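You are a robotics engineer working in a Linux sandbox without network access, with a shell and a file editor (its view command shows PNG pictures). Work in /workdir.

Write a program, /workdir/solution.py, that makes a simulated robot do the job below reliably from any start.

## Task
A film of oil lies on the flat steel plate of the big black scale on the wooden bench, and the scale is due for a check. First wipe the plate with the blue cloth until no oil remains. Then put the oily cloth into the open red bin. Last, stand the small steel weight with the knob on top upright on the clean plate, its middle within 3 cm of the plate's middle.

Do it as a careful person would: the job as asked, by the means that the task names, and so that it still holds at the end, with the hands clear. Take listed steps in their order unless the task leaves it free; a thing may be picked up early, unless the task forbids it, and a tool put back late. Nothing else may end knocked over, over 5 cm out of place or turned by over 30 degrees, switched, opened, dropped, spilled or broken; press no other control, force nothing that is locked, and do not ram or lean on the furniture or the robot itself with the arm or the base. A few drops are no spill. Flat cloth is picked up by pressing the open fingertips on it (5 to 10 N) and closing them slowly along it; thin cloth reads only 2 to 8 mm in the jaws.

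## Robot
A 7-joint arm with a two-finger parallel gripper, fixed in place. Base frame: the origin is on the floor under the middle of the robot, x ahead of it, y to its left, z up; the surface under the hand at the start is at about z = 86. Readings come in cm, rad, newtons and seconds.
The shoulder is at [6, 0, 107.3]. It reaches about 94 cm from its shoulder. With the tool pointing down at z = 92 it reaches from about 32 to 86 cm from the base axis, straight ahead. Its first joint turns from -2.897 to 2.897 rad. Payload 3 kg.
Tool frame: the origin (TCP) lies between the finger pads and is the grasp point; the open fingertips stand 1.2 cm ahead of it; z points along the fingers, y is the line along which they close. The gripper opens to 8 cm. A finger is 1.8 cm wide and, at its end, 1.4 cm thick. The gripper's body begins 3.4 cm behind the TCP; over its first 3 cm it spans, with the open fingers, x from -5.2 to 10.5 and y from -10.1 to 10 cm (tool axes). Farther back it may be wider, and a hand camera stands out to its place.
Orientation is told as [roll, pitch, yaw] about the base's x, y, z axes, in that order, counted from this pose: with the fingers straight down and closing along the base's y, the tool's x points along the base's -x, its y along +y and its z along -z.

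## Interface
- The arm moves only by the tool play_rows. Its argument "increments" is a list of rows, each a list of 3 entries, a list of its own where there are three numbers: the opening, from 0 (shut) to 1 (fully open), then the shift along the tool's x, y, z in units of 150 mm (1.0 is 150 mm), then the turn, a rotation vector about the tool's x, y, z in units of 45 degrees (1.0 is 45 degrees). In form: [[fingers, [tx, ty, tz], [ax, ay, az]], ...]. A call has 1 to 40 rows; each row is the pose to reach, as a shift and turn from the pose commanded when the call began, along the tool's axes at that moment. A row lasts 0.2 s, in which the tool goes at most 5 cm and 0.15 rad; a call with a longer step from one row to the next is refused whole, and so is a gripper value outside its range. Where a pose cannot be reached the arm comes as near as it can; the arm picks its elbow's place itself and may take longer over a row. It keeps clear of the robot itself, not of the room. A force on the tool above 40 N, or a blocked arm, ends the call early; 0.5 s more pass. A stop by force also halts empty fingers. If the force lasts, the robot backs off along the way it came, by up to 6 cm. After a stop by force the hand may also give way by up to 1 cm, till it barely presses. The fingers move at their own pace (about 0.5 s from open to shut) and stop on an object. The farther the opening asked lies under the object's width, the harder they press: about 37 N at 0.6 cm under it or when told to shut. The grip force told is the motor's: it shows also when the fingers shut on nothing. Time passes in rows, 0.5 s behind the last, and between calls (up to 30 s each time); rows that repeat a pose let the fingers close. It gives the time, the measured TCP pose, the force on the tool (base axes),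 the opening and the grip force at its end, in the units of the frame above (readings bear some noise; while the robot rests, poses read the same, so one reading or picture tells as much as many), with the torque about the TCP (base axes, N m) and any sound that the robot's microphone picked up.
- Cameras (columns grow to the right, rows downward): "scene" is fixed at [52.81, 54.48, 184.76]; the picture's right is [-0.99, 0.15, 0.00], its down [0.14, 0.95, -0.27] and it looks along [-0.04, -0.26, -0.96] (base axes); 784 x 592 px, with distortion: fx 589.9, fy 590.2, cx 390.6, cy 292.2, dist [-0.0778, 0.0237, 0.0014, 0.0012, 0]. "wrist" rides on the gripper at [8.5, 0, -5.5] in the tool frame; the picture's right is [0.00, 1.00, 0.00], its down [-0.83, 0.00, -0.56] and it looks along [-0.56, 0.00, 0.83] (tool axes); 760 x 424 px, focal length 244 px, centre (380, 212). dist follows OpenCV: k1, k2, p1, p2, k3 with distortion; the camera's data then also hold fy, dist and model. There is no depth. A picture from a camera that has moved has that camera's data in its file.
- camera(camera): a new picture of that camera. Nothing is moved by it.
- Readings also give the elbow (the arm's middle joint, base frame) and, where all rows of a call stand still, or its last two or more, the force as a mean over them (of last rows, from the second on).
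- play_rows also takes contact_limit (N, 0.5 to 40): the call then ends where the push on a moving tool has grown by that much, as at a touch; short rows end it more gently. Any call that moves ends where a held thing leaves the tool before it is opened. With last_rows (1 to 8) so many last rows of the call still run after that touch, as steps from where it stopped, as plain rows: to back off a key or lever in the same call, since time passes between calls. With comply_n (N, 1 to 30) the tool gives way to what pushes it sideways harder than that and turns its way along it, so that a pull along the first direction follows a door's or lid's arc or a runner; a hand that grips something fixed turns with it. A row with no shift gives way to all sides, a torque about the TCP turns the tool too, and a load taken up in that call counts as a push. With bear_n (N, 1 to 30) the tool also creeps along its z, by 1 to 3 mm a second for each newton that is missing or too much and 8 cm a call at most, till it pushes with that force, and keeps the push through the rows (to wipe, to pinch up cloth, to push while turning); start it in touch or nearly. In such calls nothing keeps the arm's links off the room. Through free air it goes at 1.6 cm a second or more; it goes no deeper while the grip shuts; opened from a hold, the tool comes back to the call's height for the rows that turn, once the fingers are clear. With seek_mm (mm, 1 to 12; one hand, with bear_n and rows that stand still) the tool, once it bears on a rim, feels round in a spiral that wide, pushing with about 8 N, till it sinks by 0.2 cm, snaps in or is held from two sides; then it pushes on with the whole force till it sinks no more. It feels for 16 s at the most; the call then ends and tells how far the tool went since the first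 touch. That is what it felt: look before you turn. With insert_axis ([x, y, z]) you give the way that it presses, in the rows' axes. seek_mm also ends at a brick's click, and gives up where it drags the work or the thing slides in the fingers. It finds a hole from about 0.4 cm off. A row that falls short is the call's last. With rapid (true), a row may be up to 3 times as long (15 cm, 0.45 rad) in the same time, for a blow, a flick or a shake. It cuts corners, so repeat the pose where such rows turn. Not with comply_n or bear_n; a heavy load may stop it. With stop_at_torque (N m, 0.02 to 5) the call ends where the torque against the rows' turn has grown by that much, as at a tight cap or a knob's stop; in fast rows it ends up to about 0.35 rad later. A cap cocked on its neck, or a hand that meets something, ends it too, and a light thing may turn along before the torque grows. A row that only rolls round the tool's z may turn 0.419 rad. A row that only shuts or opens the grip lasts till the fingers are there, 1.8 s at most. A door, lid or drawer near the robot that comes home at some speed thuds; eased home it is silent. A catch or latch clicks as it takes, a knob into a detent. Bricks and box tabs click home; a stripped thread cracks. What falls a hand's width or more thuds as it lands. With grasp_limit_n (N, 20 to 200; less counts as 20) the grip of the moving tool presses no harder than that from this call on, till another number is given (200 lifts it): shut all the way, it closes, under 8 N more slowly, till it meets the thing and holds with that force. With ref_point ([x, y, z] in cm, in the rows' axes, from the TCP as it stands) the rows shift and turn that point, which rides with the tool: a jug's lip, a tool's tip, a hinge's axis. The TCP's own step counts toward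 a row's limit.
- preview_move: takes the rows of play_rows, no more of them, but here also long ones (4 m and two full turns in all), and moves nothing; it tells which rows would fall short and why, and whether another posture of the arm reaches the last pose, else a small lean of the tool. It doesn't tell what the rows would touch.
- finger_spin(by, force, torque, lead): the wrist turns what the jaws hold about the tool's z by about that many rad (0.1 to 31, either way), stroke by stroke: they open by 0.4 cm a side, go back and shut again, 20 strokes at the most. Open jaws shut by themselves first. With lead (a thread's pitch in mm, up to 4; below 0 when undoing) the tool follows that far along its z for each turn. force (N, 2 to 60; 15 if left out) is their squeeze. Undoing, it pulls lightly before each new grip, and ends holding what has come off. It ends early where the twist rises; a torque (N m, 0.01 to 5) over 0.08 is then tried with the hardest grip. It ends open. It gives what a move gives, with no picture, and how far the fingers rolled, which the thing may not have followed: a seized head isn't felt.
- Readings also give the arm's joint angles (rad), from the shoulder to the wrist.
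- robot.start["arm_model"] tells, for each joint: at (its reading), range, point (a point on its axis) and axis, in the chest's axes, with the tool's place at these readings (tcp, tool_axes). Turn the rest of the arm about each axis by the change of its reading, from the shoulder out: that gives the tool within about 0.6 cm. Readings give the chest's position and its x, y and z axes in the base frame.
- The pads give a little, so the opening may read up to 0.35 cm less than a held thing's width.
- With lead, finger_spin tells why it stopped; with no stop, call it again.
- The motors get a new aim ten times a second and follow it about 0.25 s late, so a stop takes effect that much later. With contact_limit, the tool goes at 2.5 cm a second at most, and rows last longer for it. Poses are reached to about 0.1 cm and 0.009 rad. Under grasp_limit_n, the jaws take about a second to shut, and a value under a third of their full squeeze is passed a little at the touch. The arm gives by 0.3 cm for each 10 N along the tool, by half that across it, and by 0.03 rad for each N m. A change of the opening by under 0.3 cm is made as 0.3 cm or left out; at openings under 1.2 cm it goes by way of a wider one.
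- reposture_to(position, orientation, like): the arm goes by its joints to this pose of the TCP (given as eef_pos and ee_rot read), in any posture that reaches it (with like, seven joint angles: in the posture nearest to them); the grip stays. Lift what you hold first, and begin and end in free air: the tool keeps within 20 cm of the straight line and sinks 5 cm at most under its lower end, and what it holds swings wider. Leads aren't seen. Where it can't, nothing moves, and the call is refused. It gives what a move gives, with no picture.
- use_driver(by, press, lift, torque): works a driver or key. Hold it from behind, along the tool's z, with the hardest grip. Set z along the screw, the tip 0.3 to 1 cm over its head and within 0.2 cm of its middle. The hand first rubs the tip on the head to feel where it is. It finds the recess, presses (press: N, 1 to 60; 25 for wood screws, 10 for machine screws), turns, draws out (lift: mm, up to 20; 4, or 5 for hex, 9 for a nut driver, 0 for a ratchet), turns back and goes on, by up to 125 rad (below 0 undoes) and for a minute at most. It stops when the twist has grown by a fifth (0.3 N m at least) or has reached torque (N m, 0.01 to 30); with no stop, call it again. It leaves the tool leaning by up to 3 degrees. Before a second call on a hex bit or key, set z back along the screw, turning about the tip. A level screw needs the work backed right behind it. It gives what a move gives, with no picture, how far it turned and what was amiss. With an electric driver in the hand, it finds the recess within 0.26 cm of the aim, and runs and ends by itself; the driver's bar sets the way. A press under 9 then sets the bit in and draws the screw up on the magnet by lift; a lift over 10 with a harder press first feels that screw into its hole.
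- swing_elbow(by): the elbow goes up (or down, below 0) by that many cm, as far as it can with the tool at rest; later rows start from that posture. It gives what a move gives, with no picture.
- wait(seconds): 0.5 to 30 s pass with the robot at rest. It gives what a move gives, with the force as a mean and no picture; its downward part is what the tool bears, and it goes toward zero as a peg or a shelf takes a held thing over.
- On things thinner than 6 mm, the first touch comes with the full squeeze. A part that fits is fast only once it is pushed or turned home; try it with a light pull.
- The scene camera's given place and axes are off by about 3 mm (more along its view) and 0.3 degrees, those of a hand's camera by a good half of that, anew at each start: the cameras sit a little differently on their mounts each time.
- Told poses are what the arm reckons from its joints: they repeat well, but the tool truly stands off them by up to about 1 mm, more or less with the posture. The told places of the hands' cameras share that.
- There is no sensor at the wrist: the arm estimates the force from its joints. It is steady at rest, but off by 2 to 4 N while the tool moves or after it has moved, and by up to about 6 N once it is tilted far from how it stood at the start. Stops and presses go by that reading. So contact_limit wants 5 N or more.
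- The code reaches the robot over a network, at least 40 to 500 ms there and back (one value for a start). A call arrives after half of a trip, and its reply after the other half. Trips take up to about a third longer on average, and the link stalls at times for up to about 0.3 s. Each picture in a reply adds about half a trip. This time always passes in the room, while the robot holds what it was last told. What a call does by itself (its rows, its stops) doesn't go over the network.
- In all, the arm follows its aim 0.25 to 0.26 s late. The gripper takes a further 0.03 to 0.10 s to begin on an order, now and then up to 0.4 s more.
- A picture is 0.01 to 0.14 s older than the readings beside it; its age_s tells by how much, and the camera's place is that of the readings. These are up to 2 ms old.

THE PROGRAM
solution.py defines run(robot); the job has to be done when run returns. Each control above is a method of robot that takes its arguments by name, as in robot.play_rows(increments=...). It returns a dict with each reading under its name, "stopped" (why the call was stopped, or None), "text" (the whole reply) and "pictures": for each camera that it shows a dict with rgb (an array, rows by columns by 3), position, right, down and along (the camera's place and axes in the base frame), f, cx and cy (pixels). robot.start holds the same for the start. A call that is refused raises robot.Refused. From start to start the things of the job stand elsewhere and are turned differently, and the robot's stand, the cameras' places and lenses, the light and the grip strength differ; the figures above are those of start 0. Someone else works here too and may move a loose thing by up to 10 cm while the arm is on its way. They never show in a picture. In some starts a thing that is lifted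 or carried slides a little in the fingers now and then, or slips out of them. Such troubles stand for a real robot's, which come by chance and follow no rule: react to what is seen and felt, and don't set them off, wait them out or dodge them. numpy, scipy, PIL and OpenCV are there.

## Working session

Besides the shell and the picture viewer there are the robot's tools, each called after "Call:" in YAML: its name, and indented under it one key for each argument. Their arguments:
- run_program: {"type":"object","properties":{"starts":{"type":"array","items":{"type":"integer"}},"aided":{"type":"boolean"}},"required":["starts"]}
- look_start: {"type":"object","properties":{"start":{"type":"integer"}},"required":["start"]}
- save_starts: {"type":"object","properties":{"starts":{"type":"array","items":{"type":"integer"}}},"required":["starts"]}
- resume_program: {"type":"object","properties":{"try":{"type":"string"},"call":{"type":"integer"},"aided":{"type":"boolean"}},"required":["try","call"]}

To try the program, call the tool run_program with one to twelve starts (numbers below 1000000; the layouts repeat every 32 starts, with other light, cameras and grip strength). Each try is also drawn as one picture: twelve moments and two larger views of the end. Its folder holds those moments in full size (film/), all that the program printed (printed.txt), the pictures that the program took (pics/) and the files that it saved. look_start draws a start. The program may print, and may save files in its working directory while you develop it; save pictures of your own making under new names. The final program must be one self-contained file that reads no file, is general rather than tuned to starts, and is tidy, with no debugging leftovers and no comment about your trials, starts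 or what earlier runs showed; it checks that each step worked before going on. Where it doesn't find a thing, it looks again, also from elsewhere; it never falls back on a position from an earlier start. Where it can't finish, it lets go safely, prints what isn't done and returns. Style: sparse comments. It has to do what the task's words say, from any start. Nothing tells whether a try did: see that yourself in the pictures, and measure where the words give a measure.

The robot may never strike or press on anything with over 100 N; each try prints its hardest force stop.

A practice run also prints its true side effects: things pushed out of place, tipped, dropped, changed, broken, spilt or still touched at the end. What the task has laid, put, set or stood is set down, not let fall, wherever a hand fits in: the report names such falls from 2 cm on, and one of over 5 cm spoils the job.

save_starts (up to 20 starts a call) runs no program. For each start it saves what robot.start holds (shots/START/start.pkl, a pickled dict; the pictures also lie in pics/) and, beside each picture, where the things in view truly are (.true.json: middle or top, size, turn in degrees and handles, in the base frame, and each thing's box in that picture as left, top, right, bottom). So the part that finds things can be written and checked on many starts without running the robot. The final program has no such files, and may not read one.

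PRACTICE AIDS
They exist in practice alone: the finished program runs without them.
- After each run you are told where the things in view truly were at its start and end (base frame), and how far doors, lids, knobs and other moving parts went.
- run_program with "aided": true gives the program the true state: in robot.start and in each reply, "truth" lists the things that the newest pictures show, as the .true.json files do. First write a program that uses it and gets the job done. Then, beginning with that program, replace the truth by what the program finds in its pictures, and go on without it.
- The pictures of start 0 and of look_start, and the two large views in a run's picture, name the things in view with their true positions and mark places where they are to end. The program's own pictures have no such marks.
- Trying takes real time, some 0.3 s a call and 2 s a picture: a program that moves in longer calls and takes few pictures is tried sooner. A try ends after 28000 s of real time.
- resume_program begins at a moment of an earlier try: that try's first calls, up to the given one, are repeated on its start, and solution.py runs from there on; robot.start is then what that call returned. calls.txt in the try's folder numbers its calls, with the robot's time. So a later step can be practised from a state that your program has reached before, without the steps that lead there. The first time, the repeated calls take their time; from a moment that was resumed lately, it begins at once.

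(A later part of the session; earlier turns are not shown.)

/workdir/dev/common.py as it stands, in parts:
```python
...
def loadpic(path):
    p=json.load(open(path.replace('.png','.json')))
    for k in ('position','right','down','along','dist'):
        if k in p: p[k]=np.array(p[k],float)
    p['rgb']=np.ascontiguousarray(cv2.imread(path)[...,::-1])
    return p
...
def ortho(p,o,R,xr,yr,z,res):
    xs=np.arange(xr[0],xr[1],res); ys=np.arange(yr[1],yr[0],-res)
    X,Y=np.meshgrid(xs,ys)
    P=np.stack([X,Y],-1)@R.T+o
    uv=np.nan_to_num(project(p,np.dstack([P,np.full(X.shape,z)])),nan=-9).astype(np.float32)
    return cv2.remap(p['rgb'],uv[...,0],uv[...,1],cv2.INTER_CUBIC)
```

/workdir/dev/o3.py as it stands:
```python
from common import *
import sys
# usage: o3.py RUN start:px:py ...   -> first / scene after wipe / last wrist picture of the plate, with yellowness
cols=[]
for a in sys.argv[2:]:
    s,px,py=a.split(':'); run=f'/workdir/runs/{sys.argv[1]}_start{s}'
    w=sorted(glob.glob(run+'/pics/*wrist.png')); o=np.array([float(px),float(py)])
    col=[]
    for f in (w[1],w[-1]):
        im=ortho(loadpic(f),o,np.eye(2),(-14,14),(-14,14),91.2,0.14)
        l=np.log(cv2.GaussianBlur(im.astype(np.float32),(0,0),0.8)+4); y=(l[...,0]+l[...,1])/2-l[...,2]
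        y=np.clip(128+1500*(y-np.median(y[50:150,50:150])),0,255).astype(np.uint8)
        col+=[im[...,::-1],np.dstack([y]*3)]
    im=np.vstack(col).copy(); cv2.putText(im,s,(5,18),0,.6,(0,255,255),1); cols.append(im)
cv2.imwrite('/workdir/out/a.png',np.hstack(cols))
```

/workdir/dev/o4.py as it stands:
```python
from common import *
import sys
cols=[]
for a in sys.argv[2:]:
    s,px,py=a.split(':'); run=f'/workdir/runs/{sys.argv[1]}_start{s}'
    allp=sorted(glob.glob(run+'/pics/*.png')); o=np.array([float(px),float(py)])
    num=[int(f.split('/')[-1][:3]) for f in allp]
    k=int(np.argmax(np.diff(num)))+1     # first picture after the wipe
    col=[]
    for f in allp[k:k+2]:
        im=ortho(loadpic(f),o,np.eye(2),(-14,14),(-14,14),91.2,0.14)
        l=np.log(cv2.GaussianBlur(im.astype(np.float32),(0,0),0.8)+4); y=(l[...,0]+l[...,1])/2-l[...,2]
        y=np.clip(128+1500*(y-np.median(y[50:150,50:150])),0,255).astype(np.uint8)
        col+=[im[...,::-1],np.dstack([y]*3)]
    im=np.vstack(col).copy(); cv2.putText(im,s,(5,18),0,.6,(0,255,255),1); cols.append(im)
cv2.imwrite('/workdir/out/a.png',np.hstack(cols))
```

```bash
cd /workdir/dev; A="320:51.6:26 321:46.6:26 322:51.6:16 323:46.6:21 324:51.6:26 325:46.6:21 326:51.6:21 327:51.6:26 328:46.6:16 329:41.6:16 330:51.6:16 331:46.6:21"; python o4.py 027 $A; cp ../out/a.png ../out/b.png; python o3.py 027 $A; python - <<'E'
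import cv2,numpy as np
a=cv2.imread('/workdir/out/a.png'); b=cv2.imread('/workdir/out/b.png')
im=np.vstack([a[:200],b[:200],b[200:400],b[400:600],a[400:600]])
cv2.imwrite('/workdir/out/a.png',cv2.resize(im,None,fx=0.8,fy=0.8,interpolation=cv2.INTER_AREA))
E
cd ..; for s in 321 323; do echo $s; ls runs/027_start$s/pics/*.png | xargs -n1 basename | tr '\n' ' '; echo; tail -32 runs/027_start$s/calls.txt | cut -c1-150; done
```

```text
321
000_scene.png 000_wrist.png 002_wrist.png 006_wrist.png 010_wrist.png 019_wrist.png 022_wrist.png 055_wrist.png 057_wrist.png 060_wrist.png 070_wrist.png 071_scene.png 074_wrist.png 077_wrist.png 088_wrist.png 091_wrist.png 095_wrist.png 108_wrist.png 
54 144.9 s preview_move
55 147.7 s play_rows
56 147.7 s camera
57 149.9 s preview_move
58 151.4 s play_rows
59 151.4 s camera
60 152.9 s play_rows
61 155.2 s play_rows
62 156.6 s play_rows
63 158.4 s play_rows
64 160.1 s play_rows
65 162.7 s wait
66 162.8 s preview_move
67 164.0 s play_rows
68 164.0 s camera
69 164.9 s preview_move
70 166.1 s play_rows
71 166.2 s camera
72 168.6 s preview_move
73 173.6 s play_rows
74 173.7 s camera
75 175.1 s play_rows
76 177.5 s play_rows
77 179.1 s play_rows
78 181.4 s play_rows
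79 184.8 s play_rows
80 188.4 s play_rows
81 189.9 s play_rows
82 191.7 s play_rows
83 191.8 s preview_move
84 195.9 s play_rows
85 196.0 s camera
323
000_scene.png 000_wrist.png 002_wrist.png 006_wrist.png 010_wrist.png 019_wrist.png 022_wrist.png 055_wrist.png 057_wrist.png 060_wrist.png 070_wrist.png 071_scene.png 074_wrist.png 077_wrist.png 081_wrist.png 084_wrist.png 094_wrist.png 098_wrist.png 110_wrist.png 
57 155.1 s preview_move
58 156.3 s play_rows
59 156.4 s camera
60 156.5 s preview_move
61 157.9 s play_rows
62 158.0 s camera
63 160.6 s preview_move
64 162.0 s play_rows
65 162.1 s camera
66 163.4 s play_rows
67 165.8 s play_rows
68 167.2 s play_rows
69 169.0 s play_rows
70 170.8 s play_rows
71 173.3 s wait
72 173.4 s preview_move
73 174.8 s play_rows
74 174.9 s camera
75 177.3 s preview_move
76 178.5 s play_rows
77 178.6 s camera
78 180.1 s play_rows
79 182.5 s play_rows
80 184.1 s play_rows
81 186.4 s play_rows
82 189.4 s play_rows
83 192.9 s play_rows
84 194.7 s play_rows
85 196.3 s play_rows
86 196.4 s preview_move
87 197.8 s play_rows
88 197.9 s camera
```

View /workdir/out/a.png

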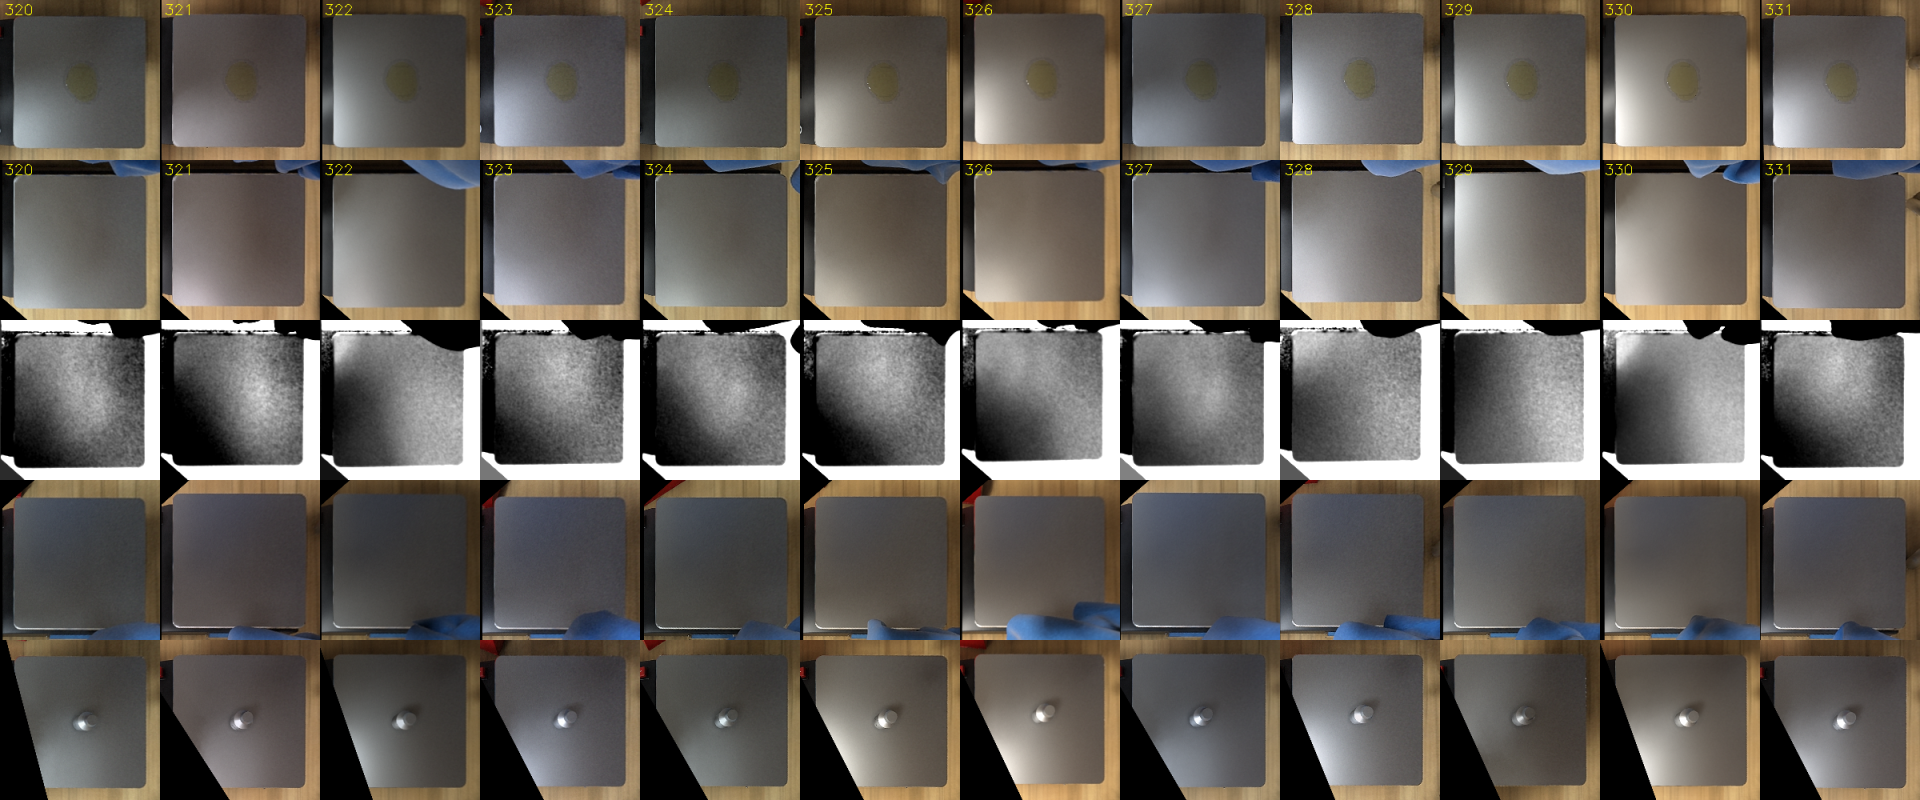

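```bash
cd /workdir/dev; cat > o5.py <<'E'
from common import *
import sys
rows=[]
for a in sys.argv[1:]:
    r,s,px,py=a.split(':'); run=f'/workdir/runs/{r}_start{s}'
    allp=sorted(glob.glob(run+'/pics/*.png')); o=np.array([float(px),float(py)])
    k=[i for i,f in enumerate(allp) if 'scene' in f][1]
    fs=[f for f in allp[k+1:-1] if 'wrist' in f][:6]; row=[]
    for f in fs:
        im=ortho(loadpic(f),o,np.eye(2),(-14,14),(-14,14),87.5,0.14)[...,::-1].copy()
        cv2.drawMarker(im,(100,100),(0,0,255),0,8); cv2.putText(im,s+' '+f.split('/')[-1][:3],(5,18),0,.5,(0,255,255),1); row.append(im)
    row=np.hstack(row); rows.append(np.pad(row,((0,0),(0,6*im.shape[1]-row.shape[1]),(0,0))))
cv2.imwrite('/workdir/out/a.png',np.vstack(rows))
E
python o5.py 026:251:67.4:53.9 027:321:66:36.9 027:323:70.2:23.8 027:324:76.8:55.8 027:325:71.8:44 027:330:75:43.9
```

```text
(no output)
```

View /workdir/out/a.png

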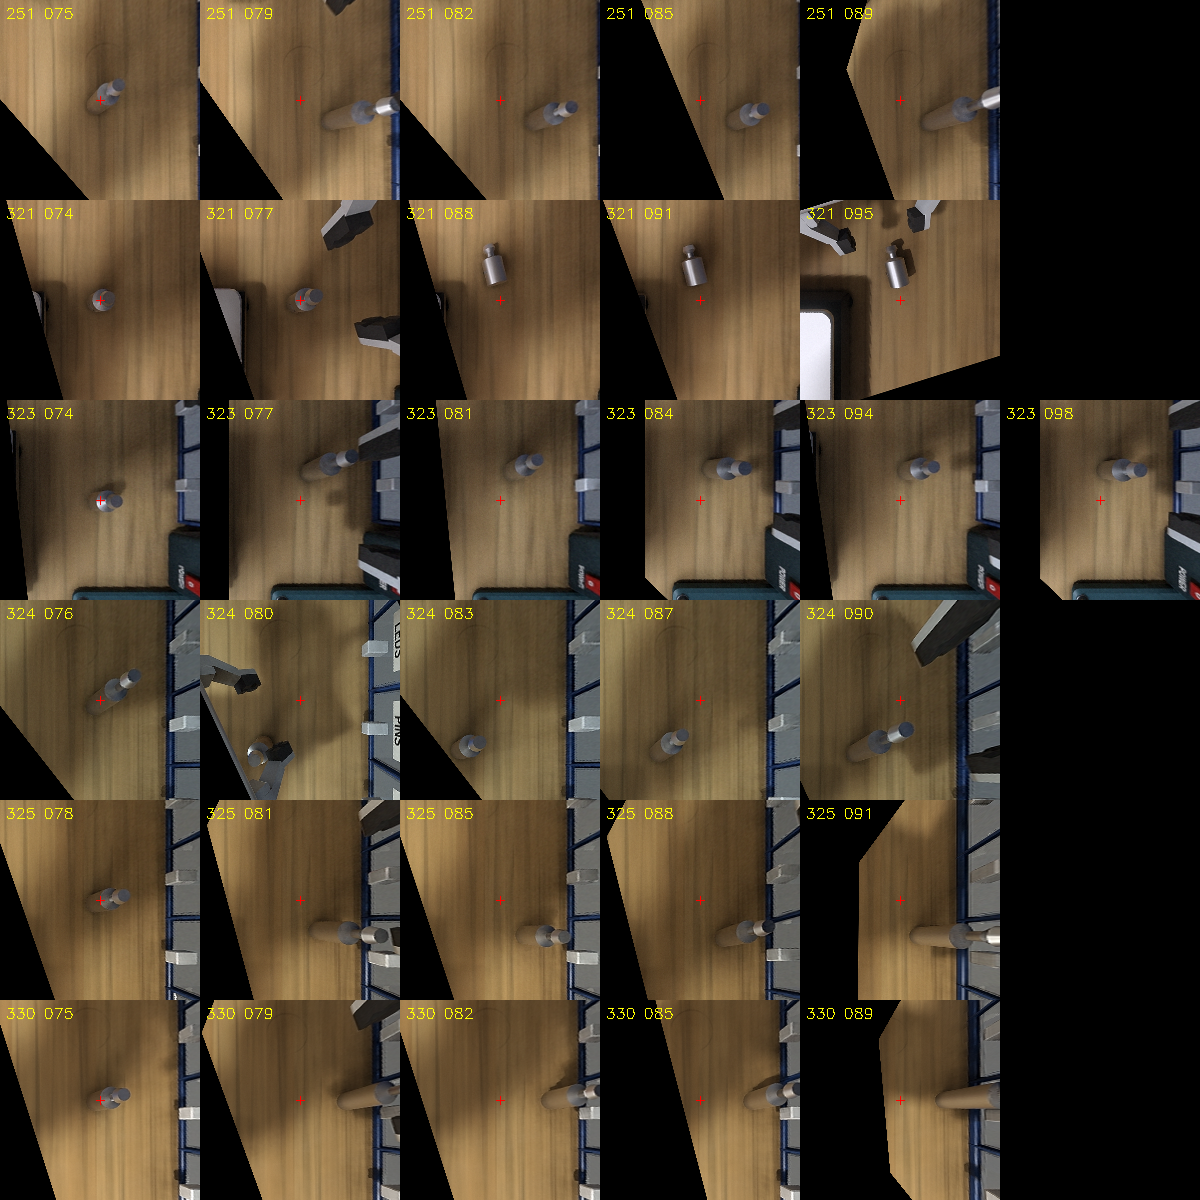

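Call:
run_program:
  starts: [332,333,334,335,336,337,338,339,340,341,342]

```text
start 332: the program ran to its end; ended at 258 s after 103 calls; force stops 0; side effects: none; picture: runs/028_start332/film.png
truly, at the start (base frame, cm): microfiber cloth middle [48.2, 45.8, 86.1], its own corners [[38.4, 56.1, 86.2], [37.9, 36.6, 86.1], [57.1, 35.9, 86.1], [58.1, 55.5, 86.1]], 100% lying open; reject bin middle [29.4, 47.7, 88.7], turned 92.0 degrees; check weight middle [70.1, 40.0, 88.7], turned 141.0 degrees; postal scale pan top top [41.6, 16.0, 91.2], turned -90.0 degrees; postal scale pan middle [41.6, 16.0, 90.9], slid to 0.0 (shut -0.1, open 0.9); postal scale middle [38.1, 15.5, 87.7], turned -90.0 degrees; postal scale tare button middle [26.3, 6.8, 89.1], slid to -0.0 (shut 0.0, open 0.2); postal scale power switch middle [26.1, 25.4, 89.2], turned to -9.0 degrees (shut -9.0, open 9.0); insert press ram middle [75.0, -3.0, 113.6], slid to -0.0 (shut -0.2, open 7.2); sensor housing middle [50.0, -15.0, 87.2], turned -107.0 degrees; insert press lever middle [75.9, -8.8, 124.7], turned to -0.0 degrees (shut 0.0, open 75.0)
truly, at the end (base frame, cm): microfiber cloth middle [30.1, 47.1, 88.0], its own corners [[28.7, 46.6, 86.4], [25.5, 39.9, 87.0], [27.8, 49.3, 86.5], [30.4, 53.2, 86.4]], 22% lying open; reject bin middle [29.4, 47.7, 88.7], turned 92.0 degrees; check weight middle [41.7, 15.8, 93.9], turned 36.0 degrees; postal scale pan top top [41.6, 16.0, 91.2], turned -90.0 degrees; postal scale pan middle [41.6, 16.0, 90.9], slid to 0.01 (shut -0.1, open 0.9); postal scale middle [38.1, 15.5, 87.7], turned -90.0 degrees; postal scale power switch middle [26.1, 25.4, 89.2], turned to -9.0 degrees (shut -9.0, open 9.0); insert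 press power switch middle [75.6, 8.5, 90.8], turned to -9.0 degrees (shut -9.0, open 9.0); insert press ram middle [75.0, -3.0, 113.6], slid to -0.0 (shut -0.2, open 7.2); sensor housing middle [50.0, -15.0, 87.2], turned -107.0 degrees; insert press sliding jig middle [72.7, -3.0, 88.2], slid to 0.0 (shut 0.0, open 10.0); hardware cabinet springs drawer middle [85.2, 21.0, 108.8], slid to 0.0 (shut 0.0, open 12.5); hardware cabinet clips drawer middle [85.2, 21.0, 102.0], slid to 0.0 (shut 0.0, open 12.5); nut middle [81.0, 31.5, 94.1], turned -90.0 degrees; washer middle [84.5, 21.0, 93.9], turned -90.0 degrees; hardware cabinet washers drawer middle [85.2, 21.0, 95.2], slid to 0.0 (shut 0.0, open 12.5)
truly, parts that move: postal scale pan slides from -1 (shut) to 9 (open) mm: 0 at the start, 0 to 0.6 on the way, 0.1 at the end; postal scale tare button slides from 0 (shut) to 2 (open) mm: -0 at the start, -0 to -0 on the way, -0 at the end; postal scale power switch turns from -9 (shut) to 9 (open) degrees: -9 at the start, -9 to -9 on the way, -9 at the end; insert press ram slides from -2 (shut) to 72 (open) mm: -0 at the start, -0 to -0 on the way, -0 at the end; insert press lever turns from 0 (shut) to 75 (open) degrees: -0 at the start, -0 to -0 on the way, -0 at the end; insert press power switch turns from -9 (shut) to 9 (open) degrees: -9 at the start, -9 to -9 on the way, -9 at the end; insert press sliding jig slides from 0 (shut) to 100 (open) mm: 0 at the start, 0 to 0 on the way, 0 at the end; hardware cabinet magnets drawer slides from 0 (shut) to 125 (open) mm: 0 at the start, 0 to 0 on the way, 0 at the end
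Trying again: the weight slipped out
The plate is wiped, the cloth is in the bin and the weight stands on the plate.

start 333: the program ran to its end; ended at 223 s after 85 calls; force stops 0; side effects: none; picture: runs/028_start333/film.png
truly, at the start (base frame, cm): microfiber cloth middle [48.2, 45.8, 86.1], its own corners [[38.4, 56.1, 86.2], [37.9, 36.6, 86.1], [57.1, 35.9, 86.1], [58.1, 55.5, 86.1]], 100% lying open; reject bin middle [26.6, 46.5, 88.7], turned -176.0 degrees; check weight middle [68.7, 47.8, 88.7], turned 32.0 degrees; postal scale pan top top [41.6, 16.0, 91.2], turned -90.0 degrees; magnifier lamp head middle [9.0, 55.4, 120.7], turned to 0.1 degrees (shut -45.0, open 45.0); safety goggles middle [-6.0, 53.0, 89.7], turned 0.0 degrees; insulating tape middle [-15.0, 40.0, 86.9], turned -90.0 degrees; magnifier lamp arm middle [9.0, 78.9, 118.7], turned to 0.0 degrees (shut -50.0, open 50.0); postal scale power switch middle [26.1, 25.4, 89.2], turned to -9.0 degrees (shut -9.0, open 9.0)
truly, at the end (base frame, cm): microfiber cloth middle [25.7, 46.3, 88.3], its own corners [[23.8, 45.1, 86.5], [24.6, 49.2, 86.4], [24.9, 49.2, 86.4], [30.4, 42.5, 86.4]], 21% lying open; reject bin middle [26.6, 46.5, 88.7], turned -176.0 degrees; check weight middle [41.5, 15.9, 93.9], turned 1.0 degrees; postal scale pan top top [41.6, 16.0, 91.2], turned -90.0 degrees; postal scale pan middle [41.6, 16.0, 90.9], slid to 0.01 (shut -0.1, open 0.9); postal scale middle [38.1, 15.5, 87.7], turned -90.0 degrees; postal scale power switch middle [26.1, 25.4, 89.2], turned to -9.0 degrees (shut -9.0, open 9.0); postal scale tare button middle [26.3, 6.8, 89.1], slid to -0.0 (shut 0.0, open 0.2); insert press power switch middle [75.6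, 8.5, 90.8], turned to -9.0 degrees (shut -9.0, open 9.0); insert press ram middle [75.0, -3.0, 113.6], slid to -0.0 (shut -0.2, open 7.2); sensor housing middle [50.0, -15.0, 87.2], turned -107.0 degrees; disc magnet middle [82.0, 29.0, 107.6], turned -90.0 degrees; insert press sliding jig middle [72.7, -3.0, 88.2], slid to 0.0 (shut 0.0, open 10.0); disc magnet middle [82.0, 31.5, 107.6], turned -90.0 degrees; star knob middle [81.5, 31.5, 101.8], turned -6.0 degrees; hardware cabinet springs drawer middle [85.2, 21.0, 108.8], slid to 0.0 (shut 0.0, open 12.5)
truly, parts that move: magnifier lamp head turns from -45 (shut) to 45 (open) degrees: 0.1 at the start, 0.1 to 0.1 on the way, 0.1 at the end; magnifier lamp arm turns from -50 (shut) to 50 (open) degrees: 0 at the start, 0 to 0 on the way, 0 at the end; postal scale power switch turns from -9 (shut) to 9 (open) degrees: -9 at the start, -9 to -9 on the way, -9 at the end; postal scale pan slides from -1 (shut) to 9 (open) mm: 0 at the start, 0 to 0.5 on the way, 0.1 at the end; postal scale tare button slides from 0 (shut) to 2 (open) mm: -0 at the start, -0 to -0 on the way, -0 at the end; insert press ram slides from -2 (shut) to 72 (open) mm: -0 at the start, -0 to -0 on the way, -0 at the end; insert press power switch turns from -9 (shut) to 9 (open) degrees: -9 at the start, -9 to -9 on the way, -9 at the end; hardware cabinet magnets drawer slides from 0 (shut) to 125 (open) mm: 0 at the start, 0 to 0 on the way, 0 at the end
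Trying again: the weight slipped out
The plate is wiped, the cloth is in the bin and the weight stands on the plate.

start 334: the program ran to its end; ended at 186 s after 73 calls; force stops 0; side effects: none; picture: runs/028_start334/film.png
truly, at the start (base frame, cm): microfiber cloth middle [58.2, 50.8, 86.1], its own corners [[48.4, 61.1, 86.2], [47.9, 41.6, 86.1], [67.1, 40.9, 86.1], [68.1, 60.5, 86.1]], 100% lying open; reject bin middle [38.7, 53.4, 88.7], turned 98.0 degrees; check weight middle [83.8, 45.9, 88.7], turned -146.0 degrees; postal scale pan top top [51.6, 21.0, 91.2], turned -90.0 degrees; postal scale power switch middle [36.1, 30.4, 89.2], turned to -9.0 degrees (shut -9.0, open 9.0); magnifier lamp head middle [19.0, 60.4, 120.7], turned to 0.1 degrees (shut -45.0, open 45.0); postal scale tare button middle [36.3, 11.8, 89.1], slid to -0.0 (shut 0.0, open 0.2); postal scale pan middle [51.6, 21.0, 90.9], slid to 0.0 (shut -0.1, open 0.9); postal scale middle [48.1, 20.5, 87.7], turned -90.0 degrees; safety goggles middle [4.0, 58.0, 89.7], turned 0.0 degrees
truly, at the end (base frame, cm): microfiber cloth middle [38.1, 53.6, 88.2], its own corners [[39.4, 56.4, 87.3], [36.3, 47.9, 86.4], [39.1, 51.0, 87.3], [36.7, 56.1, 86.4]], 24% lying open; reject bin middle [38.7, 53.4, 88.7], turned 98.0 degrees; check weight middle [51.6, 21.1, 93.9], turned 179.0 degrees; postal scale pan top top [51.6, 21.0, 91.2], turned -90.0 degrees; postal scale pan middle [51.6, 21.0, 90.9], slid to 0.01 (shut -0.1, open 0.9); postal scale middle [48.1, 20.5, 87.7], turned -90.0 degrees; postal scale power switch middle [36.1, 30.4, 89.2], turned to -9.0 degrees (shut -9.0, open 9.0); insert press power switch middle [85.6, 13.5, 90.8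], turned to -9.0 degrees (shut -9.0, open 9.0); insert press ram middle [85.0, 2.0, 113.6], slid to -0.0 (shut -0.2, open 7.2); sensor housing middle [60.0, -10.0, 87.2], turned -107.0 degrees; insert press sliding jig middle [82.7, 2.0, 88.2], slid to 0.0 (shut 0.0, open 10.0); hardware cabinet springs drawer middle [95.2, 26.0, 108.8], slid to 0.0 (shut 0.0, open 12.5); hardware cabinet clips drawer middle [95.2, 26.0, 102.0], slid to 0.0 (shut 0.0, open 12.5); nut middle [91.0, 36.5, 94.1], turned -90.0 degrees; washer middle [94.5, 26.0, 93.9], turned -90.0 degrees; hardware cabinet washers drawer middle [95.2, 26.0, 95.2], slid to 0.0 (shut 0.0, open 12.5)
truly, parts that move: postal scale power switch turns from -9 (shut) to 9 (open) degrees: -9 at the start, -9 to -9 on the way, -9 at the end; magnifier lamp head turns from -45 (shut) to 45 (open) degrees: 0.1 at the start, 0.1 to 0.1 on the way, 0.1 at the end; postal scale tare button slides from 0 (shut) to 2 (open) mm: -0 at the start, -0 to -0 on the way, -0 at the end; postal scale pan slides from -1 (shut) to 9 (open) mm: 0 at the start, 0 to 0.6 on the way, 0.1 at the end; insert press ram slides from -2 (shut) to 72 (open) mm: -0 at the start, -0 to -0 on the way, -0 at the end; insert press power switch turns from -9 (shut) to 9 (open) degrees: -9 at the start, -9 to -9 on the way, -9 at the end; hardware cabinet magnets drawer slides from 0 (shut) to 125 (open) mm: 0 at the start, 0 to 0 on the way, 0 at the end; hardware cabinet knobs drawer slides from 0 (shut) to 125 (open) mm: 0 at the start, 0 to 0 on the way, 0 at the end
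The plate is wiped, the cloth is in the bin and the weight stands on the plate.

start 335: the program ran to its end; ended at 266 s after 113 calls; force stops 0; side effects: none; picture: runs/028_start335/film.png
truly, at the start (base frame, cm): microfiber cloth middle [53.2, 50.8, 86.1], its own corners [[43.4, 61.1, 86.2], [42.9, 41.6, 86.1], [62.1, 40.9, 86.1], [63.1, 60.5, 86.1]], 100% lying open; reject bin middle [32.1, 56.0, 88.7], turned -117.0 degrees; check weight middle [75.7, 45.2, 88.7], turned 160.0 degrees; postal scale pan top top [46.6, 21.0, 91.2], turned -90.0 degrees; magnifier lamp head middle [14.0, 60.4, 120.7], turned to 0.1 degrees (shut -45.0, open 45.0); postal scale power switch middle [31.1, 30.4, 89.2], turned to -9.0 degrees (shut -9.0, open 9.0); safety goggles middle [-1.0, 58.0, 89.7], turned 0.0 degrees; color fan deck purple leaf middle [45.2, 67.3, 89.1], turned to 42.0 degrees (shut -80.0, open 80.0); color fan deck pink leaf middle [44.3, 68.2, 88.8], turned to 30.0 degrees (shut -80.0, open 80.0); color fan deck red leaf middle [43.6, 69.2, 88.4], turned to 18.0 degrees (shut -80.0, open 80.0); color fan deck orange leaf middle [43.2, 70.4, 88.1], turned to 6.0 degrees (shut -80.0, open 80.0); color fan deck yellow leaf middle [42.9, 71.6, 87.7], turned to -6.0 degrees (shut -80.0, open 80.0); color fan deck middle [43.0, 71.0, 87.8], turned -80.0 degrees; color fan deck green leaf middle [43.0, 72.9, 87.3], turned to -18.0 degrees (shut -80.0, open 80.0); color fan deck teal leaf middle [43.3, 74.1, 87.0], turned to -30.0 degrees (shut -80.0, open 80.0); color fan deck blue leaf middle [43.8, 75.2, 86.6], turned to -42.0 degrees (shut -80.0, open 80.0)
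truly, at the end (base frame, cm): microfiber cloth middle [31.8, 55.8, 88.3], its own corners [[33.2, 53.4, 86.4], [28.3, 51.4, 86.4], [32.7, 59.9, 86.7], [38.6, 60.7, 86.4]], 28% lying open; reject bin middle [32.1, 56.0, 88.7], turned -117.0 degrees; check weight middle [46.7, 21.5, 93.9], turned 103.0 degrees; postal scale pan top top [46.6, 21.0, 91.2], turned -90.0 degrees; postal scale pan middle [46.6, 21.0, 90.9], slid to 0.01 (shut -0.1, open 0.9); postal scale middle [43.1, 20.5, 87.7], turned -90.0 degrees; postal scale power switch middle [31.1, 30.4, 89.2], turned to -9.0 degrees (shut -9.0, open 9.0); postal scale tare button middle [31.3, 11.8, 89.1], slid to -0.0 (shut 0.0, open 0.2); insert press power switch middle [80.6, 13.5, 90.8], turned to -9.0 degrees (shut -9.0, open 9.0); insert press ram middle [80.0, 2.0, 113.6], slid to -0.0 (shut -0.2, open 7.2); sensor housing middle [55.0, -10.0, 87.2], turned -107.0 degrees; insert press sliding jig middle [77.7, 2.0, 88.2], slid to 0.0 (shut 0.0, open 10.0); hardware cabinet springs drawer middle [90.2, 26.0, 108.8], slid to 0.0 (shut 0.0, open 12.5); hardware cabinet clips drawer middle [90.2, 26.0, 102.0], slid to 0.0 (shut 0.0, open 12.5); nut middle [86.0, 36.5, 94.1], turned -90.0 degrees; washer middle [89.5, 26.0, 93.9], turned -90.0 degrees
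truly, parts that move: magnifier lamp head turns from -45 (shut) to 45 (open) degrees: 0.1 at the start, 0.1 to 0.1 on the way, 0.1 at the end; postal scale power switch turns from -9 (shut) to 9 (open) degrees: -9 at the start, -9 to -9 on the way, -9 at the end; color fan deck purple leaf turns from -80 (shut) to 80 (open) degrees: 42 at the start, 42 to 42 on the way, 42 at the end; color fan deck pink leaf turns from -80 (shut) to 80 (open) degrees: 30 at the start, 30 to 30 on the way, 30 at the end; color fan deck red leaf turns from -80 (shut) to 80 (open) degrees: 18 at the start, 18 to 18 on the way, 18 at the end; color fan deck orange leaf turns from -80 (shut) to 80 (open) degrees: 6 at the start, 6 to 6 on the way, 6 at the end; color fan deck yellow leaf turns from -80 (shut) to 80 (open) degrees: -6 at the start, -6 to -6 on the way, -6 at the end; color fan deck green leaf turns from -80 (shut) to 80 (open) degrees: -18 at the start, -18 to -18 on the way, -18 at the end
Trying again: the weight slipped out
Trying again: the weight is not where it was seen
The plate is wiped, the cloth is in the bin and the weight stands on the plate.

start 336: the program ran to its end; ended at 280 s after 112 calls; force stops 0; side effects: none; picture: runs/028_start336/film.png
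truly, at the start (base frame, cm): microfiber cloth middle [53.2, 45.8, 86.1], its own corners [[43.4, 56.1, 86.2], [42.9, 36.6, 86.1], [62.1, 35.9, 86.1], [63.1, 55.5, 86.1]], 100% lying open; reject bin middle [33.4, 44.3, 88.7], turned -104.0 degrees; check weight middle [74.1, 48.3, 88.7], turned -170.0 degrees; postal scale pan top top [46.6, 16.0, 91.2], turned -90.0 degrees; postal scale pan middle [46.6, 16.0, 90.9], slid to 0.0 (shut -0.1, open 0.9); postal scale tare button middle [31.3, 6.8, 89.1], slid to -0.0 (shut 0.0, open 0.2); postal scale middle [43.1, 15.5, 87.7], turned -90.0 degrees; insert press ram middle [80.0, -3.0, 113.6], slid to -0.0 (shut -0.2, open 7.2); insert press lever middle [80.9, -8.8, 124.7], turned to -0.0 degrees (shut 0.0, open 75.0); sensor housing middle [55.0, -15.0, 87.2], turned -107.0 degrees; postal scale power switch middle [31.1, 25.4, 89.2], turned to -9.0 degrees (shut -9.0, open 9.0); sensor housing middle [55.0, -22.0, 87.2], turned -101.0 degrees
truly, at the end (base frame, cm): microfiber cloth middle [33.0, 44.4, 87.9], its own corners [[36.0, 47.8, 86.4], [33.2, 38.1, 86.8], [31.5, 45.0, 86.4], [29.3, 49.6, 86.5]], 24% lying open; reject bin middle [33.4, 44.3, 88.7], turned -104.0 degrees; check weight middle [46.5, 16.2, 93.9], turned 149.0 degrees; postal scale pan top top [46.6, 16.0, 91.2], turned -90.0 degrees; postal scale pan middle [46.6, 16.0, 90.9], slid to 0.01 (shut -0.1, open 0.9); postal scale middle [43.1, 15.6, 87.7], turned -90.0 degrees; postal scale power switch middle [31.1, 25.4, 89.2], turned to -9.0 degrees (shut -9.0, open 9.0); postal scale tare button middle [31.3, 6.8, 89.1], slid to -0.0 (shut 0.0, open 0.2); insert press power switch middle [80.6, 8.5, 90.8], turned to -9.0 degrees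 (shut -9.0, open 9.0); insert press ram middle [80.0, -3.0, 113.6], slid to -0.0 (shut -0.2, open 7.2); sensor housing middle [55.0, -15.0, 87.2], turned -107.0 degrees; washer middle [86.0, 21.0, 93.9], turned -90.0 degrees; insert press sliding jig middle [77.7, -3.0, 88.2], slid to 0.0 (shut 0.0, open 10.0); disc magnet middle [87.0, 29.0, 107.6], turned -90.0 degrees; disc magnet middle [87.0, 31.5, 107.6], turned -90.0 degrees; star knob middle [86.5, 31.5, 101.8], turned -6.0 degrees
truly, parts that move: postal scale pan slides from -1 (shut) to 9 (open) mm: 0 at the start, 0 to 0.5 on the way, 0.1 at the end; postal scale tare button slides from 0 (shut) to 2 (open) mm: -0 at the start, -0 to -0 on the way, -0 at the end; insert press ram slides from -2 (shut) to 72 (open) mm: -0 at the start, -0 to -0 on the way, -0 at the end; insert press lever turns from 0 (shut) to 75 (open) degrees: -0 at the start, -0 to -0 on the way, -0 at the end; postal scale power switch turns from -9 (shut) to 9 (open) degrees: -9 at the start, -9 to -9 on the way, -9 at the end; insert press power switch turns from -9 (shut) to 9 (open) degrees: -9 at the start, -9 to -9 on the way, -9 at the end; color fan deck purple leaf turns from -80 (shut) to 80 (open) degrees: 42 at the start, 42 to 42 on the way, 42 at the end; color fan deck pink leaf turns from -80 (shut) to 80 (open) degrees: 30 at the start, 30 to 30 on the way, 30 at the end
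Trying again: the weight slipped out
Trying again: the weight slipped out
The plate is wiped, the cloth is in the bin and the weight stands on the plate.

start 337: the program ran to its end; ended at 206 s after 79 calls; force stops 0; side effects: none; picture: runs/028_start337/film.png
truly, at the start (base frame, cm): microfiber cloth middle [53.2, 45.8, 86.1], its own corners [[43.4, 56.1, 86.2], [42.9, 36.6, 86.1], [62.1, 35.9, 86.1], [63.1, 55.5, 86.1]], 100% lying open; reject bin middle [32.2, 40.9, 88.7], turned -27.0 degrees; check weight middle [67.5, 39.7, 88.7], turned -88.0 degrees; postal scale pan top top [46.6, 16.0, 91.2], turned -90.0 degrees; postal scale power switch middle [31.1, 25.4, 89.2], turned to -9.0 degrees (shut -9.0, open 9.0); postal scale pan middle [46.6, 16.0, 90.9], slid to 0.0 (shut -0.1, open 0.9); postal scale middle [43.1, 15.5, 87.7], turned -90.0 degrees; magnifier lamp head middle [14.0, 55.4, 120.7], turned to 0.1 degrees (shut -45.0, open 45.0); postal scale tare button middle [31.3, 6.8, 89.1], slid to -0.0 (shut 0.0, open 0.2); color fan deck purple leaf middle [45.2, 62.3, 89.1], turned to 42.0 degrees (shut -80.0, open 80.0); color fan deck pink leaf middle [44.3, 63.2, 88.8], turned to 30.0 degrees (shut -80.0, open 80.0); color fan deck red leaf middle [43.6, 64.2, 88.4], turned to 18.0 degrees (shut -80.0, open 80.0); color fan deck orange leaf middle [43.1, 65.4, 88.1], turned to 6.0 degrees (shut -80.0, open 80.0); color fan deck yellow leaf middle [42.9, 66.6, 87.7], turned to -6.0 degrees (shut -80.0, open 80.0); color fan deck middle [43.0, 66.0, 87.8], turned -80.0 degrees; color fan deck green leaf middle [43.0, 67.9, 87.3], turned to -18.0 degrees (shut -80.0, open 80.0)
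truly, at the end (base frame, cm): microfiber cloth middle [32.2, 40.7, 88.0], its own corners [[34.8, 39.3, 86.4], [25.2, 42.5, 86.8], [29.1, 43.4, 86.4], [36.8, 42.7, 86.8]], 23% lying open; reject bin middle [32.2, 40.9, 88.7], turned -27.0 degrees; check weight middle [46.5, 16.1, 93.9], turned -92.0 degrees; postal scale pan top top [46.6, 16.0, 91.2], turned -90.0 degrees; postal scale pan middle [46.6, 16.0, 90.9], slid to 0.01 (shut -0.1, open 0.9); postal scale middle [43.1, 15.5, 87.7], turned -90.0 degrees; postal scale power switch middle [31.1, 25.4, 89.2], turned to -9.0 degrees (shut -9.0, open 9.0); insert press power switch middle [80.6, 8.5, 90.8], turned to -9.0 degrees (shut -9.0, open 9.0); insert press ram middle [80.0, -3.0, 113.6], slid to -0.0 (shut -0.2, open 7.2); sensor housing middle [55.0, -15.0, 87.2], turned -107.0 degrees; washer middle [86.0, 21.0, 93.9], turned -90.0 degrees; insert press sliding jig middle [77.7, -3.0, 88.2], slid to 0.0 (shut 0.0, open 10.0); star knob middle [86.5, 31.5, 101.8], turned -6.0 degrees; hardware cabinet springs drawer middle [90.2, 21.0, 108.8], slid to 0.0 (shut 0.0, open 12.5); hardware cabinet clips drawer middle [90.2, 21.0, 102.0], slid to 0.0 (shut 0.0, open 12.5); nut middle [86.0, 31.5, 94.1], turned -90.0 degrees
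truly, parts that move: postal scale power switch turns from -9 (shut) to 9 (open) degrees: -9 at the start, -9 to -9 on the way, -9 at the end; postal scale pan slides from -1 (shut) to 9 (open) mm: 0 at the start, 0 to 0.6 on the way, 0.1 at the end; magnifier lamp head turns from -45 (shut) to 45 (open) degrees: 0.1 at the start, 0.1 to 0.1 on the way, 0.1 at the end; postal scale tare button slides from 0 (shut) to 2 (open) mm: -0 at the start, -0 to -0 on the way, -0 at the end; color fan deck purple leaf turns from -80 (shut) to 80 (open) degrees: 42 at the start, 42 to 42 on the way, 42 at the end; color fan deck pink leaf turns from -80 (shut) to 80 (open) degrees: 30 at the start, 30 to 30 on the way, 30 at the end; color fan deck red leaf turns from -80 (shut) to 80 (open) degrees: 18 at the start, 18 to 18 on the way, 18 at the end; color fan deck orange leaf turns from -80 (shut) to 80 (open) degrees: 6 at the start, 6 to 6 on the way, 6 at the end
Trying again: the weight is not where it was seen
The plate is wiped, the cloth is in the bin and the weight stands on the plate.

start 338: the program ran to its end; ended at 180 s after 70 calls; force stops 0; side effects: none; picture: runs/028_start338/film.png
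truly, at the start (base frame, cm): microfiber cloth middle [53.2, 50.8, 86.1], its own corners [[43.4, 61.1, 86.2], [42.9, 41.6, 86.1], [62.1, 40.9, 86.1], [63.1, 60.5, 86.1]], 100% lying open; reject bin middle [33.0, 47.4, 88.7], turned 61.0 degrees; check weight middle [75.3, 16.5, 88.7], turned 64.0 degrees; postal scale pan top top [46.6, 21.0, 91.2], turned -90.0 degrees; insert press ram middle [80.0, 2.0, 113.6], slid to -0.0 (shut -0.2, open 7.2); insert press lever middle [80.9, -3.8, 124.7], turned to -0.0 degrees (shut 0.0, open 75.0); sensor housing middle [55.0, -10.0, 87.2], turned -107.0 degrees; postal scale tare button middle [31.3, 11.8, 89.1], slid to -0.0 (shut 0.0, open 0.2); sensor housing middle [55.0, -17.0, 87.2], turned -101.0 degrees; postal scale pan middle [46.6, 21.0, 90.9], slid to 0.0 (shut -0.1, open 0.9); postal scale middle [43.1, 20.5, 87.7], turned -90.0 degrees; idler wheel middle [55.0, -27.0, 86.8], turned -90.0 degrees
truly, at the end (base frame, cm): microfiber cloth middle [33.6, 46.9, 88.0], its own corners [[33.9, 47.5, 86.4], [29.7, 46.6, 86.4], [31.7, 49.3, 86.4], [37.3, 50.2, 86.7]], 24% lying open; reject bin middle [33.0, 47.4, 88.7], turned 61.0 degrees; check weight middle [46.5, 21.2, 93.9], turned -176.0 degrees; postal scale pan top top [46.6, 21.0, 91.2], turned -90.0 degrees; postal scale pan middle [46.6, 21.0, 90.9], slid to 0.01 (shut -0.1, open 0.9); postal scale middle [43.1, 20.5, 87.7], turned -90.0 degrees; postal scale power switch middle [31.1, 30.4, 89.2], turned to -9.0 degrees (shut -9.0, open 9.0); postal scale tare button middle [31.3, 11.8, 89.1], slid to -0.0 (shut 0.0, open 0.2); insert press power switch middle [80.6, 13.5, 90.8], turned to -9.0 degrees (shut -9.0, open 9.0); insert press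 ram middle [80.0, 2.0, 113.6], slid to -0.0 (shut -0.2, open 7.2); sensor housing middle [55.0, -10.0, 87.2], turned -107.0 degrees; insert press sliding jig middle [77.7, 2.0, 88.2], slid to 0.0 (shut 0.0, open 10.0); star knob middle [86.5, 36.5, 101.8], turned -6.0 degrees; hardware cabinet springs drawer middle [90.2, 26.0, 108.8], slid to 0.0 (shut 0.0, open 12.5); hardware cabinet clips drawer middle [90.2, 26.0, 102.0], slid to 0.0 (shut 0.0, open 12.5); nut middle [86.0, 36.5, 94.1], turned -90.0 degrees
truly, parts that move: insert press ram slides from -2 (shut) to 72 (open) mm: -0 at the start, -0 to -0 on the way, -0 at the end; insert press lever turns from 0 (shut) to 75 (open) degrees: -0 at the start, -0 to -0 on the way, -0 at the end; postal scale tare button slides from 0 (shut) to 2 (open) mm: -0 at the start, -0 to -0 on the way, -0 at the end; postal scale pan slides from -1 (shut) to 9 (open) mm: 0 at the start, 0 to 0.6 on the way, 0.1 at the end; postal scale power switch turns from -9 (shut) to 9 (open) degrees: -9 at the start, -9 to -9 on the way, -9 at the end; insert press power switch turns from -9 (shut) to 9 (open) degrees: -9 at the start, -9 to -9 on the way, -9 at the end; color fan deck purple leaf turns from -80 (shut) to 80 (open) degrees: 42 at the start, 42 to 42 on the way, 42 at the end; color fan deck pink leaf turns from -80 (shut) to 80 (open) degrees: 30 at the start, 30 to 30 on the way, 30 at the end
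The plate is wiped, the cloth is in the bin and the weight stands on the plate.

start 339: the program ran to its end; ended at 188 s after 70 calls; force stops 0; side effects: none; picture: runs/028_start339/film.png
truly, at the start (base frame, cm): microfiber cloth middle [53.2, 50.8, 86.1], its own corners [[43.4, 61.1, 86.2], [42.9, 41.6, 86.1], [62.1, 40.9, 86.1], [63.1, 60.5, 86.1]], 100% lying open; reject bin middle [31.6, 56.6, 88.7], turned 85.0 degrees; check weight middle [72.6, 15.5, 88.7], turned 9.0 degrees; postal scale pan top top [46.6, 21.0, 91.2], turned -90.0 degrees; postal scale tare button middle [31.3, 11.8, 89.1], slid to -0.0 (shut 0.0, open 0.2); postal scale pan middle [46.6, 21.0, 90.9], slid to 0.0 (shut -0.1, open 0.9); insert press ram middle [80.0, 2.0, 113.6], slid to -0.0 (shut -0.2, open 7.2); postal scale middle [43.1, 20.5, 87.7], turned -90.0 degrees; insert press lever middle [80.9, -3.8, 124.7], turned to -0.0 degrees (shut 0.0, open 75.0); sensor housing middle [55.0, -10.0, 87.2], turned -107.0 degrees; sensor housing middle [55.0, -17.0, 87.2], turned -101.0 degrees; postal scale power switch middle [31.1, 30.4, 89.2], turned to -9.0 degrees (shut -9.0, open 9.0)
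truly, at the end (base frame, cm): microfiber cloth middle [31.8, 57.1, 88.4], its own corners [[28.4, 58.5, 86.5], [34.3, 53.4, 86.4], [36.7, 57.4, 86.4], [30.4, 61.2, 86.9]], 23% lying open; reject bin middle [31.6, 56.6, 88.7], turned 85.0 degrees; check weight middle [46.4, 21.8, 93.9], turned 103.0 degrees; postal scale pan top top [46.6, 21.0, 91.2], turned -90.0 degrees; postal scale pan middle [46.6, 21.0, 90.9], slid to 0.01 (shut -0.1, open 0.9); postal scale middle [43.1, 20.5, 87.7], turned -90.0 degrees; postal scale power switch middle [31.1, 30.4, 89.2], turned to -9.0 degrees (shut -9.0, open 9.0); insert press power switch middle [80.6, 13.5, 90.8], turned to -9.0 degrees (shut -9.0, open 9.0); insert press ram middle [80.0, 2.0, 113.6], slid to -0.0 (shut -0.2, open 7.2); sensor housing middle [55.0, -10.0, 87.2], turned -107.0 degrees; insert press sliding jig middle [77.7, 2.0, 88.2], slid to 0.0 (shut 0.0, open 10.0); hardware cabinet springs drawer middle [90.2, 26.0, 108.8], slid to 0.0 (shut 0.0, open 12.5); hardware cabinet clips drawer middle [90.2, 26.0, 102.0], slid to 0.0 (shut 0.0, open 12.5); nut middle [86.0, 36.5, 94.1], turned -90.0 degrees; washer middle [89.5, 26.0, 93.9], turned -90.0 degrees; hardware cabinet washers drawer middle [90.2, 26.0, 95.2], slid to 0.0 (shut 0.0, open 12.5)
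truly, parts that move: postal scale tare button slides from 0 (shut) to 2 (open) mm: -0 at the start, -0 to -0 on the way, -0 at the end; postal scale pan slides from -1 (shut) to 9 (open) mm: 0 at the start, 0 to 0.6 on the way, 0.1 at the end; insert press ram slides from -2 (shut) to 72 (open) mm: -0 at the start, -0 to -0 on the way, -0 at the end; insert press lever turns from 0 (shut) to 75 (open) degrees: -0 at the start, -0 to -0 on the way, -0 at the end; postal scale power switch turns from -9 (shut) to 9 (open) degrees: -9 at the start, -9 to -9 on the way, -9 at the end; insert press power switch turns from -9 (shut) to 9 (open) degrees: -9 at the start, -9 to -9 on the way, -9 at the end; insert press sliding jig slides from 0 (shut) to 100 (open) mm: 0 at the start, 0 to 0 on the way, 0 at the end; color fan deck purple leaf turns from -80 (shut) to 80 (open) degrees: 42 at the start, 42 to 42 on the way, 42 at the end
The plate is wiped, the cloth is in the bin and the weight stands on the plate.

start 340: the program ran to its end; ended at 181 s after 70 calls; force stops 0; side effects: none; picture: runs/028_start340/film.png
truly, at the start (base frame, cm): microfiber cloth middle [53.2, 50.8, 86.1], its own corners [[43.4, 61.1, 86.2], [42.9, 41.6, 86.1], [62.1, 40.9, 86.1], [63.1, 60.5, 86.1]], 100% lying open; reject bin middle [31.7, 43.7, 88.7], turned -104.0 degrees; check weight middle [70.6, 57.0, 88.7], turned 50.0 degrees; postal scale pan top top [46.6, 21.0, 91.2], turned -90.0 degrees; postal scale pan middle [46.6, 21.0, 90.9], slid to 0.0 (shut -0.1, open 0.9); insert press ram middle [80.0, 2.0, 113.6], slid to -0.0 (shut -0.2, open 7.2); postal scale tare button middle [31.3, 11.8, 89.1], slid to -0.0 (shut 0.0, open 0.2);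 postal scale middle [43.1, 20.5, 87.7], turned -90.0 degrees; insert press lever middle [80.9, -3.8, 124.7], turned to -0.0 degrees (shut 0.0, open 75.0); sensor housing middle [55.0, -10.0, 87.2], turned -107.0 degrees; sensor housing middle [55.0, -17.0, 87.2], turned -101.0 degrees; postal scale power switch middle [31.1, 30.4, 89.2], turned to -9.0 degrees (shut -9.0, open 9.0); insert press sliding jig middle [77.7, 2.0, 88.2], slid to 0.0 (shut 0.0, open 10.0); insert press power switch middle [80.6, 13.5, 90.8], turned to -9.0 degrees (shut -9.0, open 9.0)
truly, at the end (base frame, cm): microfiber cloth middle [32.0, 43.7, 87.9], its own corners [[28.7, 41.5, 86.4], [30.1, 36.2, 86.5], [29.2, 44.2, 86.4], [35.4, 48.8, 86.4]], 23% lying open; reject bin middle [31.7, 43.7, 88.7], turned -104.0 degrees; check weight middle [46.4, 21.3, 93.9], turned 127.0 degrees; postal scale pan top top [46.6, 21.0, 91.2], turned -90.0 degrees; postal scale pan middle [46.6, 21.0, 90.9], slid to 0.01 (shut -0.1, open 0.9); postal scale middle [43.1, 20.5, 87.7], turned -90.0 degrees; postal scale power switch middle [31.1, 30.4, 89.2], turned to -9.0 degrees (shut -9.0, open 9.0); insert press power switch middle [80.6, 13.5, 90.8], turned to -9.0 degrees (shut -9.0, open 9.0); insert press ram middle [80.0, 2.0, 113.6], slid to -0.0 (shut -0.2, open 7.2); sensor housing middle [55.0, -10.0, 87.2], turned -107.0 degrees; washer middle [86.0, 26.0, 93.9], turned -90.0 degrees; insert press sliding jig middle [77.7, 2.0, 88.2], slid to 0.0 (shut 0.0, open 10.0); star knob middle [86.5, 36.5, 101.8], turned -6.0 degrees; hardware cabinet springs drawer middle [90.2, 26.0, 108.8], slid to 0.0 (shut 0.0, open 12.5); hardware cabinet clips drawer middle [90.2, 26.0, 102.0], slid to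 0.0 (shut 0.0, open 12.5); nut middle [86.0, 36.5, 94.1], turned -90.0 degrees
truly, parts that move: postal scale pan slides from -1 (shut) to 9 (open) mm: 0 at the start, 0 to 0.5 on the way, 0.1 at the end; insert press ram slides from -2 (shut) to 72 (open) mm: -0 at the start, -0 to -0 on the way, -0 at the end; postal scale tare button slides from 0 (shut) to 2 (open) mm: -0 at the start, -0 to -0 on the way, -0 at the end; insert press lever turns from 0 (shut) to 75 (open) degrees: -0 at the start, -0 to -0 on the way, -0 at the end; postal scale power switch turns from -9 (shut) to 9 (open) degrees: -9 at the start, -9 to -9 on the way, -9 at the end; insert press sliding jig slides from 0 (shut) to 100 (open) mm: 0 at the start, 0 to 0 on the way, 0 at the end; insert press power switch turns from -9 (shut) to 9 (open) degrees: -9 at the start, -9 to -9 on the way, -9 at the end; color fan deck purple leaf turns from -80 (shut) to 80 (open) degrees: 42 at the start, 42 to 42 on the way, 42 at the end
The plate is wiped, the cloth is in the bin and the weight stands on the plate.

start 341: the program ran to its end; ended at 167 s after 70 calls; force stops 0; side effects: none; picture: runs/028_start341/film.png
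truly, at the start (base frame, cm): microfiber cloth middle [53.2, 55.8, 86.1], its own corners [[43.4, 66.1, 86.2], [42.9, 46.6, 86.1], [62.1, 45.9, 86.1], [63.1, 65.5, 86.1]], 100% lying open; reject bin middle [34.6, 57.1, 88.7], turned -99.0 degrees; check weight middle [72.6, 34.7, 88.7], turned 168.0 degrees; postal scale pan top top [46.6, 26.0, 91.2], turned -90.0 degrees; postal scale power switch middle [31.1, 35.4, 89.2], turned to -9.0 degrees (shut -9.0, open 9.0); postal scale pan middle [46.6, 26.0, 90.9], slid to 0.0 (shut -0.1, open 0.9); postal scale middle [43.1, 25.5, 87.7], turned -90.0 degrees; postal scale tare button middle [31.3, 16.8, 89.1], slid to -0.0 (shut 0.0, open 0.2); magnifier lamp head middle [14.0, 65.4, 120.7], turned to 0.1 degrees (shut -45.0, open 45.0)
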